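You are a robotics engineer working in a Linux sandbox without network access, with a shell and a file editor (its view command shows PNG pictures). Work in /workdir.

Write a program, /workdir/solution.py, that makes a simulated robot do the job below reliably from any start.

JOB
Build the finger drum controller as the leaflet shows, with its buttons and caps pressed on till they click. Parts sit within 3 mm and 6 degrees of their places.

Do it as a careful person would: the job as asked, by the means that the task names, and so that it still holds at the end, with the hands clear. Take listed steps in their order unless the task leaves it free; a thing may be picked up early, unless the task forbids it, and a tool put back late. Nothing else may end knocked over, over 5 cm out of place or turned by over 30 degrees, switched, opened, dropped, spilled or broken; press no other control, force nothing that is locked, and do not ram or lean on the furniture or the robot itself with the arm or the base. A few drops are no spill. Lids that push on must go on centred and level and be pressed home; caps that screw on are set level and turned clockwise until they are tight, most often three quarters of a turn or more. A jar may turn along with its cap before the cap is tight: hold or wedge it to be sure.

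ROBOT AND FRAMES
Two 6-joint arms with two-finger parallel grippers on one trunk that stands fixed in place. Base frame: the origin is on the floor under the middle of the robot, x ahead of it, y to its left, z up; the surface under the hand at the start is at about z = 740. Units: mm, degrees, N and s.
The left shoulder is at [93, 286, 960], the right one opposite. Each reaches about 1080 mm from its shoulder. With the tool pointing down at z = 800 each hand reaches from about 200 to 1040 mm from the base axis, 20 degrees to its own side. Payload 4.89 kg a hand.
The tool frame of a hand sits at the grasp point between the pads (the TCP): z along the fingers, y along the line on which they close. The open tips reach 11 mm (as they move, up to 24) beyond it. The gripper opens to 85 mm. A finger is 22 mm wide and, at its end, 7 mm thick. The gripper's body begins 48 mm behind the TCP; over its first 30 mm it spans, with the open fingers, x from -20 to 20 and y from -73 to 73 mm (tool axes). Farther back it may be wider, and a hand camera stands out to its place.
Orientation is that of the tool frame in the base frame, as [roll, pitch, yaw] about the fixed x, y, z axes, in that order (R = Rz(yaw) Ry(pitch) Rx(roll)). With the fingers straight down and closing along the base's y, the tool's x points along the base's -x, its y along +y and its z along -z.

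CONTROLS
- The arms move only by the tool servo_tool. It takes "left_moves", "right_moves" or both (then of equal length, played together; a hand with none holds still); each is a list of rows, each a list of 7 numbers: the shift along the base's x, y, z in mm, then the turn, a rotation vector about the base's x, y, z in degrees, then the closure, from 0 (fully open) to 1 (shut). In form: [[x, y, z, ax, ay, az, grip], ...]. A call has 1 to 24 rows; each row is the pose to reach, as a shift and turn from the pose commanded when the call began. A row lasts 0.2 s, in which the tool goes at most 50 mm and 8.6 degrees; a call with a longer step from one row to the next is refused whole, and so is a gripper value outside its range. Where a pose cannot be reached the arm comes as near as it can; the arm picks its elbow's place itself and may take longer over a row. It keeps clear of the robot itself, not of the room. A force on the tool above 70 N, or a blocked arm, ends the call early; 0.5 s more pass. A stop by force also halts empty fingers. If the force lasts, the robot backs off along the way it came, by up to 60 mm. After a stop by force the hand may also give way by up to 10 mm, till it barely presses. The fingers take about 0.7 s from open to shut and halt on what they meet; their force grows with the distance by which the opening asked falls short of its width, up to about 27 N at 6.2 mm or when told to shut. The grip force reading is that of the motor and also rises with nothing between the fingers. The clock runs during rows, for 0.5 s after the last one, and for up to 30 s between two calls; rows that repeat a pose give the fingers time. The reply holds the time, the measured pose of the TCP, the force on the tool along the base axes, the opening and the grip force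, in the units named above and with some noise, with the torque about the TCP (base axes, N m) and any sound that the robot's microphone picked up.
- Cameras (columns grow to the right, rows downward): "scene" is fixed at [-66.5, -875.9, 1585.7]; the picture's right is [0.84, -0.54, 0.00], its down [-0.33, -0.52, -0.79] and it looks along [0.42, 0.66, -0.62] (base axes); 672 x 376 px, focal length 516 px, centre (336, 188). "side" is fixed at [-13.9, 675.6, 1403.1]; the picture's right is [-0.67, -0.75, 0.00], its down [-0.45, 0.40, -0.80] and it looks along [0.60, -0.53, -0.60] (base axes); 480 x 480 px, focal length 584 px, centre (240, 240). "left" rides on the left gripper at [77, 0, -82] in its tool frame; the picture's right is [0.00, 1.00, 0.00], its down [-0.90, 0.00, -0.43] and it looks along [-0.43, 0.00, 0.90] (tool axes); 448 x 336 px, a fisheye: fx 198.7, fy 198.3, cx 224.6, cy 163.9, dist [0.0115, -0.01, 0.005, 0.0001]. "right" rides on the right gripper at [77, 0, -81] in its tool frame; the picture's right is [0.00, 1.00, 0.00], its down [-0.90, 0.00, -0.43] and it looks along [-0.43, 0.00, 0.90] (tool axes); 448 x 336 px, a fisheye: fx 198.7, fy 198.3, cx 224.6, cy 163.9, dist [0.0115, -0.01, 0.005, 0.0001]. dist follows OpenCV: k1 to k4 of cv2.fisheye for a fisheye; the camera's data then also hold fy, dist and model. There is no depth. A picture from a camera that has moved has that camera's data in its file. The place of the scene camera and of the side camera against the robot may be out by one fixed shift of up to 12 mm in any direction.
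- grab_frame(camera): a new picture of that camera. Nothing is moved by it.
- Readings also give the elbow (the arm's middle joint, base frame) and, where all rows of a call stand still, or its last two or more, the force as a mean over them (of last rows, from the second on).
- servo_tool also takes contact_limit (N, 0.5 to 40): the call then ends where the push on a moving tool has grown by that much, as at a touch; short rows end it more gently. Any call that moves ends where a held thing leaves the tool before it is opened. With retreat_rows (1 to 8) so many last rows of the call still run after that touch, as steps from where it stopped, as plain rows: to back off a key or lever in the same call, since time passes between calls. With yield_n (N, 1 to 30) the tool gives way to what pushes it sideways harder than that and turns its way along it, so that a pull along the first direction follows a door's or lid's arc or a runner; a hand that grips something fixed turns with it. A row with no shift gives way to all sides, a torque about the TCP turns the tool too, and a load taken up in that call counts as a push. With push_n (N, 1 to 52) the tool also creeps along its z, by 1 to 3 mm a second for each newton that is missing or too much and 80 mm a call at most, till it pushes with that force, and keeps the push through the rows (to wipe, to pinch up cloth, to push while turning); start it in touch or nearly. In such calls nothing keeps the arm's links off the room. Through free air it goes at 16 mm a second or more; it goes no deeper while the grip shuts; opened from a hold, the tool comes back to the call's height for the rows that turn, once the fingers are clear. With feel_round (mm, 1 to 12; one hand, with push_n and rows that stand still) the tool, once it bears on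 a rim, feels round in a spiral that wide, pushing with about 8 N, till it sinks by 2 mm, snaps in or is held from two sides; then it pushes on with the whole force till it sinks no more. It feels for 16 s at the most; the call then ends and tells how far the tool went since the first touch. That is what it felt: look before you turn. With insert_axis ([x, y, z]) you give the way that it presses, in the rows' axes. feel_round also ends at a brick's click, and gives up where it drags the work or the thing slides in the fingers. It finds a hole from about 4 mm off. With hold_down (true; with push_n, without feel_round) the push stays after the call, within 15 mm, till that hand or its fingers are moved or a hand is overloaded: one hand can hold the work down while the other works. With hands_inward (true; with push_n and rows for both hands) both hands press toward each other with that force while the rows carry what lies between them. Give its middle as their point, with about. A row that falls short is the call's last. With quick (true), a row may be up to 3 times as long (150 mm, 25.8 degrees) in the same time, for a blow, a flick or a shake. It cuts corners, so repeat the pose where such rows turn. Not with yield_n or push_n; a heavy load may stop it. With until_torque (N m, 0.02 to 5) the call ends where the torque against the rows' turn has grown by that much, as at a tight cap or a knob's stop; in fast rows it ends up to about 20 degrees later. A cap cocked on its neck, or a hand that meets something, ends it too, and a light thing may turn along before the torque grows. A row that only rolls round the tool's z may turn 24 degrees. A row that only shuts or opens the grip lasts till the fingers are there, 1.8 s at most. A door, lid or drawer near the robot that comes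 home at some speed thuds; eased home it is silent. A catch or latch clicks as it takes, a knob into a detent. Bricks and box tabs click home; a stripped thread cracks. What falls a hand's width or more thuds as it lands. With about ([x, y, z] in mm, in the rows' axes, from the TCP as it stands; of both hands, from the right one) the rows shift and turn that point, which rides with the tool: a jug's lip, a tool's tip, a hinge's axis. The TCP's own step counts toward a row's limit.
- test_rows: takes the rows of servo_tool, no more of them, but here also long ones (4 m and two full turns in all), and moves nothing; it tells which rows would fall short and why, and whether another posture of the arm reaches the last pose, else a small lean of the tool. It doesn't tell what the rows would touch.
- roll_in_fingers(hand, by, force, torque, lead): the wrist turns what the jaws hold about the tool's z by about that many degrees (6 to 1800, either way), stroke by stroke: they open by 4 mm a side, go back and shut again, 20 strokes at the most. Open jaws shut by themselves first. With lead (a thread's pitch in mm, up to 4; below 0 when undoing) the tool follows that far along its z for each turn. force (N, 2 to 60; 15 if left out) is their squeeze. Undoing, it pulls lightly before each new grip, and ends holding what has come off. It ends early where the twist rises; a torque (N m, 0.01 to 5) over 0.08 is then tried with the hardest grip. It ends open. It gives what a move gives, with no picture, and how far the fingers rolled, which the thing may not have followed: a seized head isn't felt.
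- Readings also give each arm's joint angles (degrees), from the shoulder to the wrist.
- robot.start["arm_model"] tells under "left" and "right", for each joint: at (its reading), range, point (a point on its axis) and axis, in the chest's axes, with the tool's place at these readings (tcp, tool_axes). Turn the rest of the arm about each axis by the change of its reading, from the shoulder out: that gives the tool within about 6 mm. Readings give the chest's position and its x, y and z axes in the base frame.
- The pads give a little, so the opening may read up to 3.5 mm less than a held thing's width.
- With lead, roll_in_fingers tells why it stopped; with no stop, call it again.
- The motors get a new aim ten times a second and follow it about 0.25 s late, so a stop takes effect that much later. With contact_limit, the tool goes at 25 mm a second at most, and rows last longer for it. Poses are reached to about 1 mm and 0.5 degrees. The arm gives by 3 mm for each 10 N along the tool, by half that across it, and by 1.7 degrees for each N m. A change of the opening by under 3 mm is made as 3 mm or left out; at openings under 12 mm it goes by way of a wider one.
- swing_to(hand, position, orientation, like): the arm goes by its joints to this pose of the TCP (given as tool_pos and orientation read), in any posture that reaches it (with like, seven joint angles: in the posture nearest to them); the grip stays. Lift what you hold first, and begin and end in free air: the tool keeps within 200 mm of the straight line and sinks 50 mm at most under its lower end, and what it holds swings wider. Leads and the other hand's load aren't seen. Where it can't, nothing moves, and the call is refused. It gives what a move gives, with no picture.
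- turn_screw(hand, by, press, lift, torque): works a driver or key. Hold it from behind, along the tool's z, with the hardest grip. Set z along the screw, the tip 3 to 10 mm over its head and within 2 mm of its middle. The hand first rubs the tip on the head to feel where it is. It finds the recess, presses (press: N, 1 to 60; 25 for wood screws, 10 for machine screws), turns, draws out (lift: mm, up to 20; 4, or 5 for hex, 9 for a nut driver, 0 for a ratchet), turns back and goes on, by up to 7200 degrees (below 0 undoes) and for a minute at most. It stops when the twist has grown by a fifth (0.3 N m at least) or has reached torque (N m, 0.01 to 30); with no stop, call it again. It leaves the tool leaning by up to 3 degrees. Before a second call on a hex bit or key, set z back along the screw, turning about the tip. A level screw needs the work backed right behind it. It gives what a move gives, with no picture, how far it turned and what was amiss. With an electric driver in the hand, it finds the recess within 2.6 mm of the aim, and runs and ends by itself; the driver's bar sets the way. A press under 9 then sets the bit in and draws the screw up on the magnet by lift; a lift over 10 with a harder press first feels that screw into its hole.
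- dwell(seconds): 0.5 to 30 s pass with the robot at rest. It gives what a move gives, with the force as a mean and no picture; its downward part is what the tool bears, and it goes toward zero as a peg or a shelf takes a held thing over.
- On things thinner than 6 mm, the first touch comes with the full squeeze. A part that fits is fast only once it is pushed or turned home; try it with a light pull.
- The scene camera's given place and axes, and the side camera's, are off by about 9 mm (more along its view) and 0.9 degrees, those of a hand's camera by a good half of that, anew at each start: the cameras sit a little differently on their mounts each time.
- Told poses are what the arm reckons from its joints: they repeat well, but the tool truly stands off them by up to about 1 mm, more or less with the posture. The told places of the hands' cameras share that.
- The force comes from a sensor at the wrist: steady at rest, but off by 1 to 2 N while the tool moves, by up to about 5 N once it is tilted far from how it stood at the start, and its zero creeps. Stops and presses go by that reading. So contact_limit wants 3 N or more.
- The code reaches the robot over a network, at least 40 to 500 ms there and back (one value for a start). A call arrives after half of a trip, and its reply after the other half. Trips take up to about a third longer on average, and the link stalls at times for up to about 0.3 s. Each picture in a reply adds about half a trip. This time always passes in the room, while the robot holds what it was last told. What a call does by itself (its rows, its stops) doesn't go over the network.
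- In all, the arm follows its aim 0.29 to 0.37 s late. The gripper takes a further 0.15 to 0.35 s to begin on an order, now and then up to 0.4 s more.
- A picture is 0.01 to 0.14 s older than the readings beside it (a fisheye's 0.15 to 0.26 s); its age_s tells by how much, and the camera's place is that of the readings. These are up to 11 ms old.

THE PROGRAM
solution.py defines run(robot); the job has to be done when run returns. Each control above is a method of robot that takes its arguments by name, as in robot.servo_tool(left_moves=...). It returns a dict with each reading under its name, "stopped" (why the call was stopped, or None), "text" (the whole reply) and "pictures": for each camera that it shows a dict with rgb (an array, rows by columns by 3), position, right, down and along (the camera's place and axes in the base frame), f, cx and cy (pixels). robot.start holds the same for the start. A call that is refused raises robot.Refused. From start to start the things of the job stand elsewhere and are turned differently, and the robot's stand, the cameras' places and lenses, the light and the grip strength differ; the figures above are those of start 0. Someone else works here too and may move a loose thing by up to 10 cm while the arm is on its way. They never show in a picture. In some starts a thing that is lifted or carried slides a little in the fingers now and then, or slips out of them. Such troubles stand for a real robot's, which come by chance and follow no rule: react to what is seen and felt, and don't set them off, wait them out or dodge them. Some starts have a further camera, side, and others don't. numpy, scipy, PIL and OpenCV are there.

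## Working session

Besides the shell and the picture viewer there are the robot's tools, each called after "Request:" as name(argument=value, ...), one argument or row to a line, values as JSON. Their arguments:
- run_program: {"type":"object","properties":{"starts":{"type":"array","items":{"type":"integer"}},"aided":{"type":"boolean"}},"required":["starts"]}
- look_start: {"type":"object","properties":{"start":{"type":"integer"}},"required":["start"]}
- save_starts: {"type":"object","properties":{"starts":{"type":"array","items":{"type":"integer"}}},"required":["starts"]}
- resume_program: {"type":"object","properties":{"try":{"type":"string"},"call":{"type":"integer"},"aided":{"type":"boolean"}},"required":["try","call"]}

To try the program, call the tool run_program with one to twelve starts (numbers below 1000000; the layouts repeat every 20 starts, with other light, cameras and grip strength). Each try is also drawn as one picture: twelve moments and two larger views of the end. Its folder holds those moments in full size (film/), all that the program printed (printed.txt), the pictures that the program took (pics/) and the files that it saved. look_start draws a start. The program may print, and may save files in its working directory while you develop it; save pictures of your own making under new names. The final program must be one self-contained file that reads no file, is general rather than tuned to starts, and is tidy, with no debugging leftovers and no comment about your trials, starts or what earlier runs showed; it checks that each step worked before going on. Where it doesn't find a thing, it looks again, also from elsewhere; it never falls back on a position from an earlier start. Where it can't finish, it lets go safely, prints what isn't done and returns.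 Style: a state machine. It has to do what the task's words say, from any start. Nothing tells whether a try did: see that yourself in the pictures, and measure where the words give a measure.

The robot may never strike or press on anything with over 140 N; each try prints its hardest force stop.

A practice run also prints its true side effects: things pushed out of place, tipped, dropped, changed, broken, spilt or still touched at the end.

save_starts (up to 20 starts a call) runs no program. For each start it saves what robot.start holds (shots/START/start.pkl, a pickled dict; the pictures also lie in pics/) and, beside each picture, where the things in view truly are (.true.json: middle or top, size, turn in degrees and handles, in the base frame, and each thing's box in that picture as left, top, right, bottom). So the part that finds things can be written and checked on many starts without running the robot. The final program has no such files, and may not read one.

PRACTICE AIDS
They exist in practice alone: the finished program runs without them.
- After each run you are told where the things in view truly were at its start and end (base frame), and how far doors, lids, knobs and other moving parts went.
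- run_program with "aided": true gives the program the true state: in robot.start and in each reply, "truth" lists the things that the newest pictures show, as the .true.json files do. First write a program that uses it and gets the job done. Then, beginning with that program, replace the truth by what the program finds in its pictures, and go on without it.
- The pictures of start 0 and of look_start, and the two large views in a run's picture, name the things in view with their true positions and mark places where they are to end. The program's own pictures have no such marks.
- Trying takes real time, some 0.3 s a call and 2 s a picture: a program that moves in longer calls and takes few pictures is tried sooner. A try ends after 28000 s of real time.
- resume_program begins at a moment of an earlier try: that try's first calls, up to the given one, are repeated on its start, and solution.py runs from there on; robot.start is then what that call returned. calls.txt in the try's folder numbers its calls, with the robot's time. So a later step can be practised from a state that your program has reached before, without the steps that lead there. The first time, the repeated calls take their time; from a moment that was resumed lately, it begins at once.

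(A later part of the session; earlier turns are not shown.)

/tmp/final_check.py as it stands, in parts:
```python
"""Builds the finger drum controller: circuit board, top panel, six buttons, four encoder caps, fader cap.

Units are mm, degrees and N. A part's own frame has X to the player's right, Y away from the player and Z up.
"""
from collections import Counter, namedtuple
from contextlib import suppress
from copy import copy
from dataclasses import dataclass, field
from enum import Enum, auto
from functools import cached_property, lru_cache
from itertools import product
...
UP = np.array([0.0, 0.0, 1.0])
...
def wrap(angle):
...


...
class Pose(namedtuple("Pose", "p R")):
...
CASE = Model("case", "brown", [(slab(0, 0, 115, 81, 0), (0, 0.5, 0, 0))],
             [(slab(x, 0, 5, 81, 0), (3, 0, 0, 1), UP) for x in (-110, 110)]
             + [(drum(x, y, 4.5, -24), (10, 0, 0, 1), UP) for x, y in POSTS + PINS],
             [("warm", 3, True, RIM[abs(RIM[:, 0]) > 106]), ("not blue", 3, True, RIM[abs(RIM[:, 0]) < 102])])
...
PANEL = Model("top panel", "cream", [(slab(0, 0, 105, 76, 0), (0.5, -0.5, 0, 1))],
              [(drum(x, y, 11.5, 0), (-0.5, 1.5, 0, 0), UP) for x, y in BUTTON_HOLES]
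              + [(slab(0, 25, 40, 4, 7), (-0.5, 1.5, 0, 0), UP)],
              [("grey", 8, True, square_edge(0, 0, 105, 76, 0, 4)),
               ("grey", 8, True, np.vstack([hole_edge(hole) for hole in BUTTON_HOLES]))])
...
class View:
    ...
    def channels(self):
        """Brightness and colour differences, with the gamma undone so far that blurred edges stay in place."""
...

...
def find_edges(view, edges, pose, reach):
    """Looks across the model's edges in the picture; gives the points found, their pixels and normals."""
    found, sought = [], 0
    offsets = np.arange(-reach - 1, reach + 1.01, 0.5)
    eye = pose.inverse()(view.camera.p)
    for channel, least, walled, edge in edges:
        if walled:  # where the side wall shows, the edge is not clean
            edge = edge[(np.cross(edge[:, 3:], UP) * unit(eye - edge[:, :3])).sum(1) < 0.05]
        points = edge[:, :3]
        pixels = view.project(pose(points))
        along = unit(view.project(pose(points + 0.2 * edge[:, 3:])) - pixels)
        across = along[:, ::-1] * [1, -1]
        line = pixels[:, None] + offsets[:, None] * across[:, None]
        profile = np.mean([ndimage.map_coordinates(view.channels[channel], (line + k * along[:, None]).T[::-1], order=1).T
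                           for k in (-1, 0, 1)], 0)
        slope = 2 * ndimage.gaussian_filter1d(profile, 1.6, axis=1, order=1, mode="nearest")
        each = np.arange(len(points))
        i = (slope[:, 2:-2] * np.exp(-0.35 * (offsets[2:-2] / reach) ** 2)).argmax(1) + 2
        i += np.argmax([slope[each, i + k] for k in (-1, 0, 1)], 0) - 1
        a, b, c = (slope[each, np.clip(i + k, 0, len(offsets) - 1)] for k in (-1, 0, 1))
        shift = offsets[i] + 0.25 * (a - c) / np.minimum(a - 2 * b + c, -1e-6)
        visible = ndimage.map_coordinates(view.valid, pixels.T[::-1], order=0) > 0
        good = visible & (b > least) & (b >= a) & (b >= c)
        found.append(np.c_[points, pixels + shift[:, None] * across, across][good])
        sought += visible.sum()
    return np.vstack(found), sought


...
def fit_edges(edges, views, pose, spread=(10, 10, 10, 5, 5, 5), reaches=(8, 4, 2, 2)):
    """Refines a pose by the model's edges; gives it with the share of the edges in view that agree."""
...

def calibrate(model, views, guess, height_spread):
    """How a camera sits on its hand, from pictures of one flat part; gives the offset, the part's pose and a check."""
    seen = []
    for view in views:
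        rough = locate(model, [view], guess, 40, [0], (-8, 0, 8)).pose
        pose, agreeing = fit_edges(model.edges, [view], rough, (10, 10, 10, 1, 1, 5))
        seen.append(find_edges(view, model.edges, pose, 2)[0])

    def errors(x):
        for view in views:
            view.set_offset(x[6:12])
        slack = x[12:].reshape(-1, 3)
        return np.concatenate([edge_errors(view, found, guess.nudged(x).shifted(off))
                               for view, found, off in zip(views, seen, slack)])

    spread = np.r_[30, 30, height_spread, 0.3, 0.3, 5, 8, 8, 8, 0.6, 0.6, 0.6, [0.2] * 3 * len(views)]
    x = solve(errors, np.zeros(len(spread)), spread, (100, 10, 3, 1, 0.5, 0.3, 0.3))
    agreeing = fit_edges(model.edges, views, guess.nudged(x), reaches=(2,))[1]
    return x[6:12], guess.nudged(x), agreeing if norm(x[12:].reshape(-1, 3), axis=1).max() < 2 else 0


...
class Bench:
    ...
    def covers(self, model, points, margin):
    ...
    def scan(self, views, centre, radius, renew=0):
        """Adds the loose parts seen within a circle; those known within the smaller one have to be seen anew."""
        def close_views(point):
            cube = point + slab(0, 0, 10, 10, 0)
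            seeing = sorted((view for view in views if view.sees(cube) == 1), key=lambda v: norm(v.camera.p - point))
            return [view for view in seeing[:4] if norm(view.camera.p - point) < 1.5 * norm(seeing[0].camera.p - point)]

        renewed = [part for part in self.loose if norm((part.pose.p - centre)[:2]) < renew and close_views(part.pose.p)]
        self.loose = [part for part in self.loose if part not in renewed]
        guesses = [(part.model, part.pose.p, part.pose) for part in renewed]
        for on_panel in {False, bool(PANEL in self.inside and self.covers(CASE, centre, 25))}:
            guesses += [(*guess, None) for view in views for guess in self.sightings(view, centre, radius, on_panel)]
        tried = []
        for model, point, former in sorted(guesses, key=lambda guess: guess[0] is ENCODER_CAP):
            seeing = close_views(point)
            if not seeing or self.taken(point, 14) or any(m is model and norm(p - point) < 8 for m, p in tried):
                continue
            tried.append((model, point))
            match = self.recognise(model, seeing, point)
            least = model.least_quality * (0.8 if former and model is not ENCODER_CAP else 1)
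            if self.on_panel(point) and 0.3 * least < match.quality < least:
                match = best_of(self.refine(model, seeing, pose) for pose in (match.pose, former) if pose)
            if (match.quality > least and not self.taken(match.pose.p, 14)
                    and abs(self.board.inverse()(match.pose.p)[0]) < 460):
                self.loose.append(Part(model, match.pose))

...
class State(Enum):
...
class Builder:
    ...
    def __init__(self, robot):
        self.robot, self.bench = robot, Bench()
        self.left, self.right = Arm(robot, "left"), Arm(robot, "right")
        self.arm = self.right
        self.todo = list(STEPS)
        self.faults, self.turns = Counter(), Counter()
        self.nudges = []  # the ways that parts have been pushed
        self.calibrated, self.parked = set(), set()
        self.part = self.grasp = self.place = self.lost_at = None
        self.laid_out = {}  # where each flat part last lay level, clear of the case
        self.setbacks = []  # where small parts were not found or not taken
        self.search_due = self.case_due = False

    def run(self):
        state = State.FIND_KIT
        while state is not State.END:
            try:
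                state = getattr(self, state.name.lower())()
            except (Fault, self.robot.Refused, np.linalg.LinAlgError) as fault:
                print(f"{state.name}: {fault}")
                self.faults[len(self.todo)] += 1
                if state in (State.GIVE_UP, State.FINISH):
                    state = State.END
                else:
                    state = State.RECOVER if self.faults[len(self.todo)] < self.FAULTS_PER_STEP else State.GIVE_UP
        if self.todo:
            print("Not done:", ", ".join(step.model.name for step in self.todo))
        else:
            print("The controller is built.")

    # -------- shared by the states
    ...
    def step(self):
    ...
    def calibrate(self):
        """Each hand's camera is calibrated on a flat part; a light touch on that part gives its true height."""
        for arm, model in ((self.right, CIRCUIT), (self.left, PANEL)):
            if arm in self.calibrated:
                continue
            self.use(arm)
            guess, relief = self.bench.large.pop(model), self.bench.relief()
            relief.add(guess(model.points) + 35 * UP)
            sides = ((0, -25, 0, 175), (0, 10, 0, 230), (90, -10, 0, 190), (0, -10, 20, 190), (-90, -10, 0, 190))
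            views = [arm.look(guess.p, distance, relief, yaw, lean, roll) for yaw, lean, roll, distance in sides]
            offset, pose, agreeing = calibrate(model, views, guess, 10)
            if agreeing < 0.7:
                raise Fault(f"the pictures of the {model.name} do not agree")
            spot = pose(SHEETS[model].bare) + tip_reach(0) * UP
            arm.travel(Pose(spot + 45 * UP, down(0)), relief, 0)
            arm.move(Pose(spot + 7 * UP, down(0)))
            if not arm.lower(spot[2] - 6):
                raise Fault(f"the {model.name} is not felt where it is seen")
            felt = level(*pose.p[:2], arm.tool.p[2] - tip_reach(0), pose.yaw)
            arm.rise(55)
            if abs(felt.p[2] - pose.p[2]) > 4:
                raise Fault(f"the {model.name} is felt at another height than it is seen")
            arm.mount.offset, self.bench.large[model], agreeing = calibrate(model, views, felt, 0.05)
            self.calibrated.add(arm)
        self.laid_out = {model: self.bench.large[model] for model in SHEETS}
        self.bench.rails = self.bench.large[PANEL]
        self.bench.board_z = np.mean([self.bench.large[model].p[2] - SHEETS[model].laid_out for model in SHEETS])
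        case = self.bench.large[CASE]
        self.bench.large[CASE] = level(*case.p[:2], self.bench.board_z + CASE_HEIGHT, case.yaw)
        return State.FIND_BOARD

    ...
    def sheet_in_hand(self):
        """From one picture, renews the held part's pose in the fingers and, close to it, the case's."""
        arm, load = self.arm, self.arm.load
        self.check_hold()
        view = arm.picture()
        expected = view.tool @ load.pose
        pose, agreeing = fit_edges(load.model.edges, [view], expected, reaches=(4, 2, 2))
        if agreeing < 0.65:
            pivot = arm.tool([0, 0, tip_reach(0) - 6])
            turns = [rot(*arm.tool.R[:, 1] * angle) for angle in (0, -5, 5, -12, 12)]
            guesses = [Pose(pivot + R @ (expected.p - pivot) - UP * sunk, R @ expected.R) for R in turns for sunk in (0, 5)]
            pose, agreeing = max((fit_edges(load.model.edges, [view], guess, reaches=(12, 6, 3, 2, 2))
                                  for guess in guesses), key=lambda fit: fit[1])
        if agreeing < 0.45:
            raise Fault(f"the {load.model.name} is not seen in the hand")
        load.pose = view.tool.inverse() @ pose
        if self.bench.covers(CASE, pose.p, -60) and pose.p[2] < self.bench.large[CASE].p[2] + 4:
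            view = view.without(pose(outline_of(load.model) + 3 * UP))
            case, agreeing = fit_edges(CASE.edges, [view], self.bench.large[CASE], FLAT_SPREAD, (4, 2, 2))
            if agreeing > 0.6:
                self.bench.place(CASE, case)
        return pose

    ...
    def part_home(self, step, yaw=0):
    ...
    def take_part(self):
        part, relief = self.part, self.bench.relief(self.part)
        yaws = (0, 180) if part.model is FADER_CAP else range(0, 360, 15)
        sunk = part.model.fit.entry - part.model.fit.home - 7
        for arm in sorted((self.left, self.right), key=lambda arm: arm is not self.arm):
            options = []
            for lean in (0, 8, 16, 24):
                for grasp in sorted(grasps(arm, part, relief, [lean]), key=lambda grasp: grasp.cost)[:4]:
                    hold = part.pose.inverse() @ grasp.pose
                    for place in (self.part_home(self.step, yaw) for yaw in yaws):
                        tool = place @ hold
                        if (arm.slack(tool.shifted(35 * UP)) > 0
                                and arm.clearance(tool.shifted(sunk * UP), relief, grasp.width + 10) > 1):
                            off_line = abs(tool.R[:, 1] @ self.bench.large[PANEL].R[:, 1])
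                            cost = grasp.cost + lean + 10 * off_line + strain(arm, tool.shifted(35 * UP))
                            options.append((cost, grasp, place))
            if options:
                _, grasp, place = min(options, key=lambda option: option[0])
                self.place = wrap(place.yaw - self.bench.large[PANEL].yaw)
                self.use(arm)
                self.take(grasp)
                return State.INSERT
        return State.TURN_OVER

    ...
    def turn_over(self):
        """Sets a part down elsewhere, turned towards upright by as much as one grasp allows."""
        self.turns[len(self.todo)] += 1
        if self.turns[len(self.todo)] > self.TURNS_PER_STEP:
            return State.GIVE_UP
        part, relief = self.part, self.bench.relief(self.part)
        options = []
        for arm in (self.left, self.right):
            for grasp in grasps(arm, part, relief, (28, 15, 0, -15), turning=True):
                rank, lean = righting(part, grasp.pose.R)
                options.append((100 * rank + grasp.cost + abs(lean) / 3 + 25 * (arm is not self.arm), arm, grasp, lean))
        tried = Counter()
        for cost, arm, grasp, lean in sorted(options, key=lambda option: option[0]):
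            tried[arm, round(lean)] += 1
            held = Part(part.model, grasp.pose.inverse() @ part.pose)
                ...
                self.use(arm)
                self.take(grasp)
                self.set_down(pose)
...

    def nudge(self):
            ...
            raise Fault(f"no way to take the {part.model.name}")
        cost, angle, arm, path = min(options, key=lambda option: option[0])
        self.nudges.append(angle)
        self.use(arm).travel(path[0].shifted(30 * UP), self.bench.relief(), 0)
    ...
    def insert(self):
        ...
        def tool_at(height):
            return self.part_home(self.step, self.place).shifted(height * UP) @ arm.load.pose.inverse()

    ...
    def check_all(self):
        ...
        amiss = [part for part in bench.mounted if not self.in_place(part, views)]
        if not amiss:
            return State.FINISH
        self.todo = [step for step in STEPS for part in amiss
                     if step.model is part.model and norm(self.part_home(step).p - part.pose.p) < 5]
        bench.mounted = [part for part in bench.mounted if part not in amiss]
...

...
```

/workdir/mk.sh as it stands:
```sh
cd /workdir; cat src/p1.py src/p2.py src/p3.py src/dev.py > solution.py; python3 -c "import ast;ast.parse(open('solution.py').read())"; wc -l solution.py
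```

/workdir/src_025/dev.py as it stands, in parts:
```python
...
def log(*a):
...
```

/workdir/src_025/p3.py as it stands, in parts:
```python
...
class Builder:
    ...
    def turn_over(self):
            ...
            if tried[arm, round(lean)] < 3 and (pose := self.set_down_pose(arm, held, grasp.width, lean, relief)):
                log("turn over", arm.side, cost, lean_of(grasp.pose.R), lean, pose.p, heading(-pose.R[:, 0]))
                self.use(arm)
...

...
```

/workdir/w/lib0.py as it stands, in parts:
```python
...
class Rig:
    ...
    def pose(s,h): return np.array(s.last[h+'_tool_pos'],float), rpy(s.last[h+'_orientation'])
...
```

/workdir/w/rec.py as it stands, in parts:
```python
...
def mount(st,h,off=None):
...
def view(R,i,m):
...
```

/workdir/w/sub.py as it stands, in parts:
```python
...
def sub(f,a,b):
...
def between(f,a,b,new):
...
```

```bash
cd /workdir/w && cat > e.py <<'EOF'
from sub import *
between(p1,'"""Builds the finger drum controller',"from collections import",'''"""Builds the finger drum controller: circuit board, top panel, six buttons, four encoder caps, fader cap.

The two hand cameras find everything by comparing their pictures with models of the kit's parts, after each has been
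calibrated on a flat part. A state machine (Builder) then goes through the leaflet's steps: look at the part, turn it
upright if need be, take it, set it in by sight and touch, press it till it clicks, and check it. Whatever goes
otherwise than planned raises a Fault, upon which the hand is freed and the work goes on from what is then seen.

Units are mm, degrees and N. A part's own frame has X to the player's right, Y away from the player and Z up.
"""
''')
sub(p1,"""        profile = np.mean([ndimage.map_coordinates(view.channels[channel], (line + k * along[:, None]).T[::-1], order=1).T
                           for k in (-1, 0, 1)], 0)
""","""        image = view.channels[channel]
        profile = np.mean([ndimage.map_coordinates(image, (line + k * along[:, None]).T[::-1], order=1).T
                           for k in (-1, 0, 1)], 0)
""")
sub(p1,"def calibrate(model, views, guess, height_spread):","def fit_mount(model, views, guess, height_spread):")
sub(p1,"        pose, agreeing = fit_edges(model.edges, [view], rough, (10, 10, 10, 1, 1, 5))\n","        pose, _ = fit_edges(model.edges, [view], rough, (10, 10, 10, 1, 1, 5))\n")
sub(p3,"""            offset, pose, agreeing = calibrate(model, views, guess, 10)
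            log("calibrate", offset, pose.p, pose.yaw, agreeing)
""","""            _, pose, agreeing = fit_mount(model, views, guess, 10)
            log("calibrate", pose.p, pose.yaw, agreeing)
""")
sub(p3,"""            arm.mount.offset, self.bench.large[model], agreeing = calibrate(model, views, felt, 0.05)
            log("calibrate", arm.mount.offset, felt.p, agreeing)
""","""            arm.mount.offset, self.bench.large[model], _ = fit_mount(model, views, felt, 0.05)
            log("calibrate", arm.mount.offset, felt.p)
""")
sub(p3,"""            guesses = [Pose(pivot + R @ (expected.p - pivot) - UP * sunk, R @ expected.R) for R in turns for sunk in (0, 5)]
""","""            guesses = [Pose(pivot + R @ (expected.p - pivot) - UP * sunk, R @ expected.R)
                       for R in turns for sunk in (0, 5)]
""")
sub(p3,"        for cost, arm, grasp, lean in sorted(options, key=lambda option: option[0]):","        for _, arm, grasp, lean in sorted(options, key=lambda option: option[0]):")
sub(p3,'log("turn over", arm.side, cost, lean_of','log("turn over", arm.side, lean_of')
sub(p3,"""        cost, angle, arm, path = min(options, key=lambda option: option[0])
        log("nudge", arm.side, angle, cost,""","""        _, angle, arm, path = min(options, key=lambda option: option[0])
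        log("nudge", arm.side, angle,""")
sub(p2,"""        for on_panel in {False, bool(PANEL in self.inside and self.covers(CASE, centre, 25))}:
""","""        for on_panel in (False, True) if PANEL in self.inside and self.covers(CASE, centre, 25) else (False,):
""")
sub(p3,"        self.part = self.grasp = self.place = self.lost_at = None\n","""        self.part = self.grasp = None  # the small part in work, and how the hand holds what it has taken
        self.home_yaw = 0  # how that part is to be turned on the panel
        self.lost_at = None  # where to look first for a part that is gone
""")
sub(p3,"self.place = wrap(","self.home_yaw = wrap(")
sub(p3,"self.part_home(self.step, self.place)","self.part_home(self.step, self.home_yaw)")
sub(p3,"        self.search_due = self.case_due = False\n","        self.search_due = self.case_due = self.checked = False\n")
sub(p3,"            except (Fault, self.robot.Refused, np.linalg.LinAlgError) as fault:\n","            except Exception as fault:  # a refused call or a failed fit must not leave a part in the hand either\n")
sub(p3,"""        if self.todo:
            print("Not done:", ", ".join(step.model.name for step in self.todo))
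        else:
            print("The controller is built.")
""","""        if self.checked:
            print("The controller is built.")
        else:
            print("Not done:", ", ".join([step.model.name for step in self.todo] + ["the last check"]))
""")
sub(p3,"""        if not amiss:
            return State.FINISH
""","""        if not amiss:
            self.checked = True
            return State.FINISH
""")
EOF
python3 e.py && cd .. && python3 final.py /tmp/final_check.py && sed -i 's/^_DROP_SHEET, _DROP_PART = .*/_DROP_SHEET, _DROP_PART = 0, 0/' src/dev.py && sh mk.sh && python3 final.py
```

```text
1764 lines
1873 solution.py
1764 lines
```

```bash
cd /workdir && sh mk.sh && grep -n "^_DROP" solution.py
```

```text
1873 solution.py
1796:_DROP_SHEET, _DROP_PART = 0, 0
```

Request:
run_program(
  starts=[200,201,202,203,204,205,206,207,208,209],
  aided=false,
)

```text
start 200: the program ran to its end; ended at 1187 s after 476 calls; force stops 0; side effects: none; picture: runs/025_start200/film.png
truly, at the start (base frame, mm): controller case middle [638.0, 75.0, 766.0], turned -90.0 degrees; green circuit board middle [643.0, -187.0, 766.0], turned -90.0 degrees; cream top panel middle [638.0, 340.0, 765.0], turned -90.0 degrees; red arcade button middle [398.0, 211.0, 753.0], turned -78.0 degrees; yellow arcade button middle [481.0, 445.0, 762.0], turned -136.0 degrees; blue arcade button middle [485.0, 188.0, 762.0], turned 68.0 degrees; blue arcade button middle [440.0, 283.0, 762.0], turned -104.0 degrees; red arcade button middle [343.0, 383.0, 753.0], turned -106.0 degrees; yellow arcade button middle [479.0, 368.0, 762.0], turned -158.0 degrees; silver encoder cap middle [446.0, 19.0, 757.0], turned 40.0 degrees; silver encoder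 cap middle [499.0, -38.0, 757.0], turned 178.0 degrees; silver encoder cap middle [487.0, -186.0, 757.0], turned 116.0 degrees; silver encoder cap middle [602.0, -332.0, 748.0], turned 87.0 degrees; orange fader cap middle [496.0, -330.0, 747.0], turned -115.0 degrees; grey project board middle [593.0, 75.0, 748.0], turned -90.0 degrees; controller leaflet middle [871.0, 97.0, 873.0], turned -88.0 degrees
truly, at the end (base frame, mm): controller case middle [637.0, 74.0, 766.0], turned -90.0 degrees; green circuit board middle [637.0, 74.0, 776.0], turned -90.0 degrees; cream top panel middle [637.0, 74.0, 786.0], turned -90.0 degrees; red arcade button middle [635.0, 146.0, 780.0], turned -59.0 degrees; yellow arcade button middle [587.0, 50.0, 780.0], turned -144.0 degrees; blue arcade button middle [635.0, 50.0, 780.0], turned 85.0 degrees; blue arcade button middle [587.0, 146.0, 780.0], turned -87.0 degrees; red arcade button middle [587.0, 98.0, 780.0], turned 125.0 degrees; yellow arcade button middle [635.0, 98.0, 780.0], turned -161.0 degrees; silver encoder cap middle [689.0, 98.0, 791.0], turned 62.0 degrees; silver encoder cap middle [689.0, 146.0, 791.0], turned -158.0 degrees; silver encoder cap middle [689.0, 50.0, 791.0], turned 102.0 degrees; silver encoder cap middle [688.0, 2.0, 791.0], turned -2.0 degrees; orange fader cap middle [606.0, 2.0, 789.0], turned 90.0 degrees; cooler speed button middle [618.0, -632.0, 760.0], slid to -0.0 (shut 0.0, open 1.0); teal band t-shirt middle [628.0, 669.0, 776.0], its own corners (two of the hem, then the upper outer ends) [[623.0, 748.0, 745.0], [631.0, 676.0, 745.0], [529.0, 619.0, 745.0], [704.0, 723.0, 745.0]], the middle of its top edge [605.0, 585.0, 749.0], 21% lying open
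truly, parts that move: cooler power button slides from 0 (shut) to 1 (open) mm: -0 at the start, -0 to -0 on the way, -0 at the end; cooler speed button slides from 0 (shut) to 1 (open) mm: -0 at the start, -0 to -0 on the way, -0 at the end; cooler swing button slides from 0 (shut) to 1 (open) mm: -0 at the start, -0 to -0 on the way, -0 at the end; cooler cool button slides from 0 (shut) to 1 (open) mm: -0 at the start, -0 to -0 on the way, -0 at the end; seventh cooler louvre turns from 0 (shut) to 35 (open) degrees: 0 at the start, 0 to 0 on the way, 0 at the end; sixth cooler louvre turns from 0 (shut) to 35 (open) degrees: 0 at the start, 0 to 0 on the way, 0 at the end
SEAT_SHEET: the circuit board does not go in
The controller is built.

start 201: the program ran to its end; ended at 1077 s after 461 calls; force stops 0; side effects: none; picture: runs/025_start201/film.png
truly, at the start (base frame, mm): controller case middle [689.0, -16.0, 766.0], turned -104.0 degrees; green circuit board middle [707.0, -284.0, 766.0], turned -90.0 degrees; cream top panel middle [700.0, 243.0, 765.0], turned -90.0 degrees; red arcade button middle [551.0, 83.0, 762.0], turned -90.0 degrees; yellow arcade button middle [447.0, 314.0, 753.0], turned -81.0 degrees; blue arcade button middle [417.0, 225.0, 754.0], turned -136.0 degrees; blue arcade button middle [413.0, 37.0, 753.0], turned -52.0 degrees; red arcade button middle [419.0, 122.0, 754.0], turned -99.0 degrees; yellow arcade button middle [551.0, 143.0, 762.0], turned -90.0 degrees; silver encoder cap middle [404.0, -18.0, 748.0], turned -44.0 degrees; silver encoder cap middle [587.0, -182.0, 757.0], turned 1.0 degrees; silver encoder cap middle [417.0, -272.0, 748.0], turned 150.0 degrees; silver encoder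 cap middle [439.0, -231.0, 748.0], turned -2.0 degrees; orange fader cap middle [465.0, -431.0, 747.0], turned 143.0 degrees; grey project board middle [656.0, -22.0, 748.0], turned -90.0 degrees; teal band t-shirt middle [678.0, 569.0, 776.0], its own corners (two of the hem, then the upper outer ends) [[673.0, 648.0, 745.0], [681.0, 576.0, 745.0], [579.0, 519.0, 745.0], [754.0, 623.0, 745.0]], the middle of its top edge [654.0, 485.0, 749.0], 21% lying open
truly, at the end (base frame, mm): controller case middle [689.0, -16.0, 766.0], turned -104.0 degrees; green circuit board middle [689.0, -16.0, 776.0], turned -104.0 degrees; cream top panel middle [690.0, -16.0, 786.0], turned -104.0 degrees; red arcade button middle [705.0, 54.0, 780.0], turned -90.0 degrees; yellow arcade button middle [635.0, -27.0, 780.0], turned -92.0 degrees; blue arcade button middle [659.0, 66.0, 780.0], turned -2.0 degrees; blue arcade button middle [682.0, -39.0, 780.0], turned -41.0 degrees; red arcade button middle [647.0, 19.0, 780.0], turned 48.0 degrees; yellow arcade button middle [693.0, 8.0, 780.0], turned -95.0 degrees; silver encoder cap middle [746.0, -6.0, 791.0], turned -80.0 degrees; silver encoder cap middle [757.0, 41.0, 791.0], turned -33.0 degrees; silver encoder cap middle [722.0, -99.0, 791.0], turned 117.0 degrees; silver encoder cap middle [734.0, -52.0, 791.0], turned -25.0 degrees; orange fader cap middle [642.0, -79.0, 789.0], turned 75.0 degrees; teal band t-shirt middle [678.0, 569.0, 776.0], its own corners (two of the hem, then the upper outer ends) [[673.0, 648.0, 745.0], [681.0, 576.0, 745.0], [579.0, 519.0, 745.0], [754.0, 623.0, 745.0]], the middle of its top edge [654.0, 485.0, 749.0], 21% lying open; shirt basket middle [668.0, 572.0, 785.0], turned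 180.0 degrees
truly, parts that move: cooler power button slides from 0 (shut) to 1 (open) mm: -0 at the start, -0 to -0 on the way, -0 at the end; cooler swing button slides from 0 (shut) to 1 (open) mm: -0 at the start, -0 to -0 on the way, -0 at the end; cooler cool button slides from 0 (shut) to 1 (open) mm: -0 at the start, -0 to -0 on the way, -0 at the end; seventh cooler louvre turns from 0 (shut) to 35 (open) degrees: 0 at the start, 0 to 0 on the way, 0 at the end
The controller is built.

start 202: the program ran to its end; ended at 852 s after 394 calls; force stops 0; side effects: none; picture: runs/025_start202/film.png
truly, at the start (base frame, mm): controller case middle [665.0, 18.0, 766.0], turned 85.0 degrees; green circuit board middle [643.0, -237.0, 766.0], turned -90.0 degrees; cream top panel middle [638.0, 290.0, 765.0], turned -90.0 degrees; red arcade button middle [528.0, 104.0, 762.0], turned -32.0 degrees; yellow arcade button middle [467.0, 395.0, 762.0], turned -121.0 degrees; blue arcade button middle [508.0, 24.0, 762.0], turned 121.0 degrees; blue arcade button middle [392.0, 75.0, 753.0], turned -66.0 degrees; red arcade button middle [352.0, 213.0, 753.0], turned 105.0 degrees; yellow arcade button middle [453.0, 244.0, 762.0], turned -17.0 degrees; silver encoder cap middle [461.0, 42.0, 757.0], turned -105.0 degrees; silver encoder cap middle [451.0, -143.0, 757.0], turned -4.0 degrees; silver encoder cap middle [476.0, -199.0, 757.0], turned -70.0 degrees; silver encoder cap middle [412.0, -245.0, 748.0], turned -145.0 degrees; orange fader cap middle [386.0, -304.0, 747.0], turned 96.0 degrees; grey project board middle [593.0, 25.0, 748.0], turned -90.0 degrees; controller leaflet middle [877.0, 41.0, 873.0], turned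 -88.0 degrees
truly, at the end (base frame, mm): controller case middle [660.0, 20.0, 766.0], turned 86.0 degrees; green circuit board middle [660.0, 19.0, 776.0], turned 87.0 degrees; cream top panel middle [659.0, 19.0, 786.0], turned 86.0 degrees; red arcade button middle [657.0, -53.0, 780.0], turned -25.0 degrees; yellow arcade button middle [711.0, 40.0, 780.0], turned -122.0 degrees; blue arcade button middle [663.0, 43.0, 780.0], turned 133.0 degrees; blue arcade button middle [705.0, -56.0, 780.0], turned -36.0 degrees; red arcade button middle [708.0, -8.0, 780.0], turned 113.0 degrees; yellow arcade button middle [660.0, -5.0, 780.0], turned -15.0 degrees; silver encoder cap middle [604.0, -49.0, 791.0], turned -96.0 degrees; silver encoder cap middle [607.0, -1.0, 791.0], turned -25.0 degrees; silver encoder cap middle [610.0, 47.0, 791.0], turned -85.0 degrees; silver encoder cap middle [613.0, 94.0, 791.0], turned -154.0 degrees; orange fader cap middle [694.0, 90.0, 789.0], turned 87.0 degrees; teal band t-shirt middle [628.0, 619.0, 776.0], its own corners (two of the hem, then the upper outer ends) [[623.0, 698.0, 745.0], [631.0, 626.0, 745.0], [529.0, 569.0, 745.0], [704.0, 673.0, 745.0]], the middle of its top edge [604.0, 535.0, 749.0], 21% lying open; shirt basket middle [618.0, 622.0, 785.0], turned 180.0 degrees
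truly, parts that move: cooler speed button slides from 0 (shut) to 1 (open) mm: -0 at the start, -0 to -0 on the way, -0 at the end
The controller is built.

start 203: the program ran to its end; ended at 781 s after 377 calls; force stops 0; side effects: none; picture: runs/025_start203/film.png
truly, at the start (base frame, mm): controller case middle [638.0, 125.0, 766.0], turned -90.0 degrees; green circuit board middle [643.0, -137.0, 766.0], turned -90.0 degrees; cream top panel middle [638.0, 390.0, 765.0], turned -90.0 degrees; red arcade button middle [366.0, 240.0, 753.0], turned 41.0 degrees; yellow arcade button middle [380.0, 449.0, 753.0], turned -145.0 degrees; blue arcade button middle [300.0, 274.0, 753.0], turned -173.0 degrees; blue arcade button middle [367.0, 305.0, 753.0], turned 159.0 degrees; red arcade button middle [490.0, 343.0, 762.0], turned 38.0 degrees; yellow arcade button middle [391.0, 171.0, 753.0], turned -11.0 degrees; silver encoder cap middle [484.0, 68.0, 757.0], turned 134.0 degrees; silver encoder cap middle [511.0, -11.0, 757.0], turned 114.0 degrees; silver encoder cap middle [382.0, -84.0, 748.0], turned 175.0 degrees; silver encoder cap middle [498.0, -192.0, 757.0], turned -76.0 degrees; orange fader cap middle [385.0, -241.0, 747.0], turned 127.0 degrees; grey project board middle [593.0, 125.0, 748.0], turned -90.0 degrees; teal band t-shirt middle [628.0, 719.0, 776.0], its own corners (two of the hem, then the upper outer ends) [[623.0, 798.0, 745.0], [631.0, 726.0, 745.0], [529.0, 669.0, 745.0], [704.0, 773.0, 745.0]], the middle of its top edge [605.0, 635.0, 749.0], 21% lying open
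truly, at the end (base frame, mm): controller case middle [638.0, 125.0, 766.0], turned -90.0 degrees; green circuit board middle [638.0, 125.0, 776.0], turned -90.0 degrees; cream top panel middle [639.0, 125.0, 786.0], turned -90.0 degrees; red arcade button middle [589.0, 149.0, 780.0], turned 49.0 degrees; yellow arcade button middle [589.0, 101.0, 780.0], turned -148.0 degrees; blue arcade button middle [589.0, 197.0, 780.0], turned 70.0 degrees; blue arcade button middle [637.0, 101.0, 780.0], turned 177.0 degrees; red arcade button middle [637.0, 197.0, 780.0], turned 29.0 degrees; yellow arcade button middle [637.0, 149.0, 780.0], turned 1.0 degrees; silver encoder cap middle [691.0, 197.0, 791.0], turned 140.0 degrees; silver encoder cap middle [690.0, 149.0, 791.0], turned 123.0 degrees; silver encoder cap middle [690.0, 53.0, 791.0], turned 154.0 degrees; silver encoder cap middle [690.0, 101.0, 791.0], turned -91.0 degrees; orange fader cap middle [608.0, 53.0, 789.0], turned 89.0 degrees; cooler power button middle [589.0, -613.0, 760.0], slid to -0.0 (shut 0.0, open 1.0); cooler speed button middle [618.0, -582.0, 760.0], slid to -0.0 (shut 0.0, open 1.0)
truly, parts that move: cooler power button slides from 0 (shut) to 1 (open) mm: -0 at the start, -0 to -0 on the way, -0 at the end; cooler speed button slides from 0 (shut) to 1 (open) mm: -0 at the start, -0 to -0 on the way, -0 at the end; cooler swing button slides from 0 (shut) to 1 (open) mm: -0 at the start, -0 to -0 on the way, -0 at the end; cooler cool button slides from 0 (shut) to 1 (open) mm: -0 at the start, -0 to -0 on the way, -0 at the end; seventh cooler louvre turns from 0 (shut) to 35 (open) degrees: 0 at the start, 0 to 0 on the way, 0 at the end
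The controller is built.

start 204: the program ran to its end; ended at 881 s after 410 calls; force stops 0; side effects: none; picture: runs/025_start204/film.png
truly, at the start (base frame, mm): controller case middle [644.0, 48.0, 766.0], turned -90.0 degrees; green circuit board middle [649.0, -214.0, 766.0], turned -90.0 degrees; cream top panel middle [644.0, 313.0, 765.0], turned -90.0 degrees; red arcade button middle [396.0, 113.0, 753.0], turned -110.0 degrees; yellow arcade button middle [491.0, 424.0, 762.0], turned 146.0 degrees; blue arcade button middle [484.0, 325.0, 762.0], turned -35.0 degrees; blue arcade button middle [501.0, 37.0, 762.0], turned -124.0 degrees; red arcade button middle [414.0, 203.0, 753.0], turned 115.0 degrees; yellow arcade button middle [349.0, 242.0, 753.0], turned -115.0 degrees; silver encoder cap middle [360.0, -6.0, 748.0], turned -116.0 degrees; silver encoder cap middle [534.0, -40.0, 757.0], turned -145.0 degrees; silver encoder cap middle [389.0, -244.0, 748.0], turned -77.0 degrees; silver encoder cap middle [470.0, -194.0, 757.0], turned -99.0 degrees; orange fader cap middle [383.0, -332.0, 747.0], turned -127.0 degrees; grey project board middle [599.0, 48.0, 748.0], turned -90.0 degrees; controller leaflet middle [882.0, 25.0, 873.0], turned -90.0 degrees
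truly, at the end (base frame, mm): controller case middle [643.0, 48.0, 766.0], turned -90.0 degrees; green circuit board middle [643.0, 47.0, 776.0], turned -90.0 degrees; cream top panel middle [643.0, 48.0, 786.0], turned -90.0 degrees; red arcade button middle [593.0, 72.0, 780.0], turned -97.0 degrees; yellow arcade button middle [593.0, 24.0, 780.0], turned 151.0 degrees; blue arcade button middle [593.0, 120.0, 780.0], turned -38.0 degrees; blue arcade button middle [641.0, 24.0, 780.0], turned -112.0 degrees; red arcade button middle [641.0, 120.0, 780.0], turned 127.0 degrees; yellow arcade button middle [641.0, 72.0, 780.0], turned -101.0 degrees; silver encoder cap middle [695.0, 120.0, 792.0], turned -93.0 degrees; silver encoder cap middle [695.0, -24.0, 791.0], turned 172.0 degrees; silver encoder cap middle [695.0, 24.0, 791.0], turned -92.0 degrees; silver encoder cap middle [695.0, 72.0, 791.0], turned -116.0 degrees; orange fader cap middle [613.0, -24.0, 790.0], turned -90.0 degrees; teal band t-shirt middle [628.0, 619.0, 776.0], its own corners (two of the hem, then the upper outer ends) [[623.0, 698.0, 745.0], [631.0, 626.0, 745.0], [529.0, 569.0, 745.0], [704.0, 673.0, 745.0]], the middle of its top edge [604.0, 535.0, 749.0], 21% lying open; shirt basket middle [618.0, 622.0, 785.0], turned 180.0 degrees
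truly, parts that move: cooler speed button slides from 0 (shut) to 1 (open) mm: -0 at the start, -0 to -0 on the way, -0 at the end; cooler swing button slides from 0 (shut) to 1 (open) mm: -0 at the start, -0 to -0 on the way, -0 at the end; cooler cool button slides from 0 (shut) to 1 (open) mm: -0 at the start, -0 to -0 on the way, -0 at the end
TAKE_PART: the encoder cap has been moved
INSPECT: the encoder cap is no longer where it was
The controller is built.

start 205: the program ran to its end; ended at 917 s after 416 calls; force stops 0; side effects: none; picture: runs/025_start205/film.png
truly, at the start (base frame, mm): controller case middle [738.0, 25.0, 766.0], turned -90.0 degrees; green circuit board middle [743.0, -237.0, 766.0], turned -90.0 degrees; cream top panel middle [738.0, 290.0, 765.0], turned -90.0 degrees; red arcade button middle [426.0, 144.0, 753.0], turned 33.0 degrees; yellow arcade button middle [394.0, 368.0, 753.0], turned 146.0 degrees; blue arcade button middle [543.0, 308.0, 762.0], turned -161.0 degrees; blue arcade button middle [542.0, 151.0, 762.0], turned 0.0 degrees; red arcade button middle [598.0, 183.0, 762.0], turned 168.0 degrees; yellow arcade button middle [578.0, 102.0, 762.0], turned -2.0 degrees; silver encoder cap middle [588.0, -26.0, 757.0], turned 38.0 degrees; silver encoder cap middle [485.0, -144.0, 748.0], turned 143.0 degrees; silver encoder cap middle [561.0, -168.0, 757.0], turned -23.0 degrees; silver encoder cap middle [477.0, -235.0, 748.0], turned 11.0 degrees; orange fader cap middle [580.0, -349.0, 756.0], turned 28.0 degrees; grey project board middle [693.0, 25.0, 748.0], turned -90.0 degrees
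truly, at the end (base frame, mm): controller case middle [738.0, 25.0, 766.0], turned -90.0 degrees; green circuit board middle [738.0, 25.0, 776.0], turned -90.0 degrees; cream top panel middle [739.0, 25.0, 786.0], turned -90.0 degrees; red arcade button middle [689.0, 49.0, 780.0], turned 45.0 degrees; yellow arcade button middle [689.0, 1.0, 780.0], turned 140.0 degrees; blue arcade button middle [689.0, 97.0, 780.0], turned -169.0 degrees; blue arcade button middle [737.0, 1.0, 780.0], turned 5.0 degrees; red arcade button middle [737.0, 97.0, 780.0], turned -175.0 degrees; yellow arcade button middle [737.0, 49.0, 780.0], turned 12.0 degrees; silver encoder cap middle [790.0, -48.0, 791.0], turned -34.0 degrees; silver encoder cap middle [790.0, 48.0, 791.0], turned 136.0 degrees; silver encoder cap middle [791.0, 96.0, 791.0], turned -39.0 degrees; silver encoder cap middle [790.0, 0.0, 791.0], turned -4.0 degrees; orange fader cap middle [708.0, -47.0, 789.0], turned 90.0 degrees; shirt basket middle [718.0, 622.0, 785.0], turned 180.0 degrees; teal band t-shirt middle [728.0, 619.0, 776.0], its own corners (two of the hem, then the upper outer ends) [[723.0, 698.0, 745.0], [731.0, 626.0, 745.0], [629.0, 569.0, 745.0], [804.0, 673.0, 745.0]], the middle of its top edge [704.0, 534.0, 749.0], 21% lying open
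truly, parts that move: cooler power button slides from 0 (shut) to 1 (open) mm: -0 at the start, -0 to -0 on the way, -0 at the end; cooler speed button slides from 0 (shut) to 1 (open) mm: -0 at the start, -0 to -0 on the way, -0 at the end; cooler swing button slides from 0 (shut) to 1 (open) mm: -0 at the start, -0 to -0 on the way, -0 at the end; cooler cool button slides from 0 (shut) to 1 (open) mm: -0 at the start, -0 to -0 on the way, -0 at the end; seventh cooler louvre turns from 0 (shut) to 35 (open) degrees: 0 at the start, 0 to 0 on the way, 0 at the end
INSERT: the left arm's move ended early: stopped in row 10 (left hand): the held thing left the tool; the commanded pose is now the measured one
The controller is built.

start 206: the program ran to its end; ended at 995 s after 453 calls; force stops 0; side effects: none; picture: runs/025_start206/film.png
truly, at the start (base frame, mm): controller case middle [718.0, 76.0, 766.0], turned -86.0 degrees; green circuit board middle [743.0, -187.0, 766.0], turned -90.0 degrees; cream top panel middle [738.0, 340.0, 765.0], turned -90.0 degrees; red arcade button middle [540.0, 276.0, 762.0], turned 129.0 degrees; yellow arcade button middle [405.0, 413.0, 753.0], turned -30.0 degrees; blue arcade button middle [540.0, 352.0, 762.0], turned 41.0 degrees; blue arcade button middle [594.0, 140.0, 762.0], turned -123.0 degrees; red arcade button middle [588.0, 360.0, 762.0], turned -90.0 degrees; yellow arcade button middle [490.0, 214.0, 753.0], turned -97.0 degrees; silver encoder cap middle [496.0, -6.0, 748.0], turned 100.0 degrees; silver encoder cap middle [475.0, -94.0, 748.0], turned -57.0 degrees; silver encoder cap middle [573.0, -115.0, 757.0], turned -128.0 degrees; silver encoder cap middle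 [503.0, -158.0, 748.0], turned 69.0 degrees; orange fader cap middle [559.0, -307.0, 756.0], turned -20.0 degrees; teal band t-shirt middle [728.0, 669.0, 776.0], its own corners (two of the hem, then the upper outer ends) [[723.0, 748.0, 745.0], [731.0, 676.0, 745.0], [629.0, 619.0, 745.0], [804.0, 723.0, 745.0]], the middle of its top edge [705.0, 584.0, 749.0], 21% lying open; shirt basket middle [718.0, 672.0, 785.0], turned 180.0 degrees
truly, at the end (base frame, mm): controller case middle [718.0, 75.0, 766.0], turned -86.0 degrees; green circuit board middle [719.0, 75.0, 776.0], turned -86.0 degrees; cream top panel middle [719.0, 75.0, 786.0], turned -86.0 degrees; red arcade button middle [711.0, 147.0, 780.0], turned 141.0 degrees; yellow arcade button middle [671.0, 47.0, 780.0], turned -170.0 degrees; blue arcade button middle [663.0, 143.0, 780.0], turned 40.0 degrees; blue arcade button middle [719.0, 51.0, 780.0], turned -99.0 degrees; red arcade button middle [667.0, 95.0, 780.0], turned -95.0 degrees; yellow arcade button middle [715.0, 99.0, 780.0], turned -83.0 degrees; silver encoder cap middle [765.0, 151.0, 791.0], turned 116.0 degrees; silver encoder cap middle [773.0, 55.0, 791.0], turned -65.0 degrees; silver encoder cap middle [769.0, 103.0, 791.0], turned -129.0 degrees; silver encoder cap middle [776.0, 7.0, 791.0], turned 54.0 degrees; orange fader cap middle [695.0, 1.0, 790.0], turned 94.0 degrees; cooler power button middle [689.0, -663.0, 760.0], slid to -0.0 (shut 0.0, open 1.0); cooler speed button middle [718.0, -632.0, 760.0], slid to -0.0 (shut 0.0, open 1.0)
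truly, parts that move: cooler power button slides from 0 (shut) to 1 (open) mm: -0 at the start, -0 to -0 on the way, -0 at the end; cooler speed button slides from 0 (shut) to 1 (open) mm: -0 at the start, -0 to -0 on the way, -0 at the end; cooler cool button slides from 0 (shut) to 1 (open) mm: -0 at the start, -0 to -0 on the way, -0 at the end; seventh cooler louvre turns from 0 (shut) to 35 (open) degrees: 0 at the start, 0 to 0 on the way, 0 at the end; sixth cooler louvre turns from 0 (shut) to 35 (open) degrees: 0 at the start, 0 to 0 on the way, 0 at the end; cooler swing button slides from 0 (shut) to 1 (open) mm: -0 at the start, -0 to -0 on the way, -0 at the end
TAKE_PART: the fingers closed to 0.0 mm, not on the yellow button
INSPECT: the yellow button is no longer where it was
INSERT: the right arm's move ended early: stopped in row 5 (right hand): the held thing left the tool; the commanded pose is now the measured one
The controller is built.

start 207: the program ran to its end; ended at 852 s after 389 calls; force stops 0; side effects: none; picture: runs/025_start207/film.png
truly, at the start (base frame, mm): controller case middle [792.0, -4.0, 766.0], turned 180.0 degrees; green circuit board middle [793.0, -237.0, 766.0], turned -90.0 degrees; cream top panel middle [788.0, 290.0, 765.0], turned -90.0 degrees; red arcade button middle [531.0, 204.0, 753.0], turned -17.0 degrees; yellow arcade button middle [548.0, 399.0, 753.0], turned 118.0 degrees; blue arcade button middle [634.0, 123.0, 762.0], turned 35.0 degrees; blue arcade button middle [589.0, 284.0, 762.0], turned 139.0 degrees; red arcade button middle [507.0, 142.0, 753.0], turned -170.0 degrees; yellow arcade button middle [719.0, 121.0, 762.0], turned 176.0 degrees; silver encoder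 cap middle [496.0, -80.0, 748.0], turned 109.0 degrees; silver encoder cap middle [650.0, -51.0, 757.0], turned -110.0 degrees; silver encoder cap middle [592.0, -225.0, 757.0], turned 146.0 degrees; silver encoder cap middle [645.0, -253.0, 757.0], turned -47.0 degrees; orange fader cap middle [583.0, -385.0, 747.0], turned -139.0 degrees; grey project board middle [743.0, 25.0, 748.0], turned -90.0 degrees
truly, at the end (base frame, mm): controller case middle [791.0, -4.0, 766.0], turned -179.0 degrees; green circuit board middle [791.0, -4.0, 776.0], turned -179.0 degrees; cream top panel middle [791.0, -4.0, 786.0], turned -179.0 degrees; red arcade button middle [814.0, 46.0, 780.0], turned -85.0 degrees; yellow arcade button middle [766.0, 45.0, 780.0], turned 26.0 degrees; blue arcade button middle [767.0, -3.0, 780.0], turned -31.0 degrees; blue arcade button middle [862.0, 46.0, 780.0], turned 50.0 degrees; red arcade button middle [863.0, -2.0, 780.0], turned 135.0 degrees; yellow arcade button middle [815.0, -2.0, 780.0], turned 105.0 degrees; silver encoder cap middle [720.0, -57.0, 791.0], turned -177.0 degrees; silver encoder cap middle [864.0, -55.0, 792.0], turned -135.0 degrees; silver encoder cap middle [768.0, -56.0, 791.0], turned -135.0 degrees; silver encoder cap middle [816.0, -56.0, 791.0], turned 29.0 degrees; orange fader cap middle [719.0, 25.0, 789.0], turned 180.0 degrees
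truly, parts that move: cooler swing button slides from 0 (shut) to 1 (open) mm: -0 at the start, -0 to -0 on the way, -0 at the end; seventh cooler louvre turns from 0 (shut) to 35 (open) degrees: 0 at the start, 0 to 0 on the way, 0 at the end; cooler speed button slides from 0 (shut) to 1 (open) mm: -0 at the start, -0 to -0 on the way, -0 at the end; cooler power button slides from 0 (shut) to 1 (open) mm: -0 at the start, -0 to -0 on the way, -0 at the end; cooler cool button slides from 0 (shut) to 1 (open) mm: -0 at the start, -0 to -0 on the way, -0 at the end
The controller is built.

start 208: the program ran to its end; ended at 1114 s after 459 calls; force stops 0; side effects: none; picture: runs/025_start208/film.png
truly, at the start (base frame, mm): controller case middle [655.0, 175.0, 766.0], turned -90.0 degrees; green circuit board middle [661.0, -87.0, 766.0], turned -90.0 degrees; cream top panel middle [654.0, 440.0, 765.0], turned -90.0 degrees; red arcade button middle [542.0, 285.0, 762.0], turned 72.0 degrees; yellow arcade button middle [481.0, 561.0, 762.0], turned 28.0 degrees; blue arcade button middle [437.0, 393.0, 754.0], turned -93.0 degrees; blue arcade button middle [402.0, 341.0, 753.0], turned 88.0 degrees; red arcade button middle [365.0, 244.0, 753.0], turned 96.0 degrees; yellow arcade button middle [526.0, 162.0, 762.0], turned 139.0 degrees; silver encoder cap middle [377.0, 160.0, 748.0], turned 86.0 degrees; silver encoder cap middle [505.0, -6.0, 757.0], turned 140.0 degrees; silver encoder cap middle [380.0, -47.0, 748.0], turned 146.0 degrees; silver encoder cap middle [506.0, -89.0, 757.0], turned -90.0 degrees; orange fader cap middle [485.0, -167.0, 756.0], turned -54.0 degrees; grey project board middle [610.0, 175.0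, 748.0], turned -90.0 degrees; teal band t-shirt middle [628.0, 769.0, 776.0], its own corners (two of the hem, then the upper outer ends) [[623.0, 848.0, 745.0], [631.0, 776.0, 745.0], [529.0, 719.0, 745.0], [705.0, 823.0, 745.0]], the middle of its top edge [605.0, 685.0, 749.0], 21% lying open
truly, at the end (base frame, mm): controller case middle [656.0, 175.0, 766.0], turned -90.0 degrees; green circuit board middle [656.0, 175.0, 776.0], turned -90.0 degrees; cream top panel middle [655.0, 175.0, 786.0], turned -90.0 degrees; red arcade button middle [653.0, 247.0, 780.0], turned 84.0 degrees; yellow arcade button middle [605.0, 151.0, 780.0], turned 17.0 degrees; blue arcade button middle [605.0, 247.0, 780.0], turned -91.0 degrees; blue arcade button middle [653.0, 151.0, 780.0], turned 83.0 degrees; red arcade button middle [605.0, 199.0, 780.0], turned 111.0 degrees; yellow arcade button middle [653.0, 199.0, 780.0], turned 144.0 degrees; silver encoder cap middle [708.0, 199.0, 791.0], turned 96.0 degrees; silver encoder cap middle [708.0, 247.0, 791.0], turned 155.0 degrees; silver encoder cap middle [708.0, 103.0, 791.0], turned -180.0 degrees; silver encoder cap middle [708.0, 151.0, 791.0], turned -60.0 degrees; orange fader cap middle [626.0, 103.0, 790.0], turned -90.0 degrees; cooler power button middle [589.0, -563.0, 760.0], slid to -0.0 (shut 0.0, open 1.0); cooler speed button middle [618.0, -532.0, 760.0], slid to -0.0 (shut 0.0, open 1.0)
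truly, parts that move: cooler power button slides from 0 (shut) to 1 (open) mm: -0 at the start, -0 to -0 on the way, -0 at the end; cooler speed button slides from 0 (shut) to 1 (open) mm: -0 at the start, -0 to -0 on the way, -0 at the end; cooler swing button slides from 0 (shut) to 1 (open) mm: -0 at the start, -0 to -0 on the way, -0 at the end; cooler cool button slides from 0 (shut) to 1 (open) mm: -0 at the start, -0 to -0 on the way, -0 at the end; seventh cooler louvre turns from 0 (shut) to 35 (open) degrees: 0 at the start, 0 to 0 on the way, 0 at the end
SEAT_SHEET: the circuit board does not go in
RECOVER: the right arm's move ended early: stopped in row 11 (right hand): the held thing left the tool; the commanded pose is now the measured one
SEAT_SHEET: the right arm's move ended early: stopped in row 5 (right hand): the held thing left the tool; the commanded pose is now the measured one
The controller is built.

start 209: the program ran to its end; ended at 1089 s after 452 calls; force stops 0; side effects: none; picture: runs/025_start209/film.png
truly, at the start (base frame, mm): controller case middle [698.0, 168.0, 766.0], turned -90.0 degrees; green circuit board middle [704.0, -94.0, 766.0], turned -90.0 degrees; cream top panel middle [697.0, 433.0, 765.0], turned -90.0 degrees; red arcade button middle [409.0, 249.0, 753.0], turned -110.0 degrees; yellow arcade button middle [415.0, 514.0, 753.0], turned -101.0 degrees; blue arcade button middle [504.0, 461.0, 762.0], turned -24.0 degrees; blue arcade button middle [473.0, 261.0, 753.0], turned -52.0 degrees; red arcade button middle [552.0, 339.0, 762.0], turned 170.0 degrees; yellow arcade button middle [425.0, 414.0, 753.0], turned -163.0 degrees; silver encoder cap middle [534.0, 120.0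, 757.0], turned 74.0 degrees; silver encoder cap middle [467.0, 18.0, 748.0], turned 11.0 degrees; silver encoder cap middle [544.0, -95.0, 757.0], turned -10.0 degrees; silver encoder cap middle [550.0, -239.0, 749.0], turned -1.0 degrees; orange fader cap middle [506.0, -204.0, 756.0], turned 65.0 degrees; grey project board middle [653.0, 168.0, 748.0], turned -90.0 degrees
truly, at the end (base frame, mm): controller case middle [698.0, 168.0, 766.0], turned -90.0 degrees; green circuit board middle [698.0, 168.0, 776.0], turned -90.0 degrees; cream top panel middle [698.0, 168.0, 786.0], turned -90.0 degrees; red arcade button middle [648.0, 192.0, 780.0], turned -99.0 degrees; yellow arcade button middle [648.0, 144.0, 780.0], turned -105.0 degrees; blue arcade button middle [649.0, 240.0, 780.0], turned -34.0 degrees; blue arcade button middle [696.0, 144.0, 780.0], turned -38.0 degrees; red arcade button middle [697.0, 240.0, 780.0], turned 166.0 degrees; yellow arcade button middle [696.0, 192.0, 780.0], turned -162.0 degrees; silver encoder cap middle [750.0, 240.0, 791.0], turned 79.0 degrees; silver encoder cap middle [750.0, 192.0, 791.0], turned 28.0 degrees; silver encoder cap middle [749.0, 144.0, 792.0], turned 17.0 degrees; silver encoder cap middle [749.0, 96.0, 791.0], turned -175.0 degrees; orange fader cap middle [667.0, 96.0, 789.0], turned 90.0 degrees; cooler power button middle [639.0, -563.0, 760.0], slid to -0.0 (shut 0.0, open 1.0); cooler speed button middle [668.0, -532.0, 760.0], slid to -0.0 (shut 0.0, open 1.0)
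truly, parts that move: cooler power button slides from 0 (shut) to 1 (open) mm: -0 at the start, -0 to -0 on the way, -0 at the end; cooler speed button slides from 0 (shut) to 1 (open) mm: -0 at the start, -0 to -0 on the way, -0 at the end; cooler swing button slides from 0 (shut) to 1 (open) mm: -0 at the start, -0 to -0 on the way, -0 at the end; cooler cool button slides from 0 (shut) to 1 (open) mm: -0 at the start, -0 to -0 on the way, -0 at the end; seventh cooler louvre turns from 0 (shut) to 35 (open) degrees: 0 at the start, 0 to 0 on the way, 0 at the end
INSERT: the left arm's move ended early: stopped in row 3 (left hand): the held thing left the tool; the commanded pose is now the measured one
TURN_OVER: the right arm's move ended early: stopped in row 8 (right hand): the held thing left the tool; the commanded pose is now the measured one
The controller is built.
```

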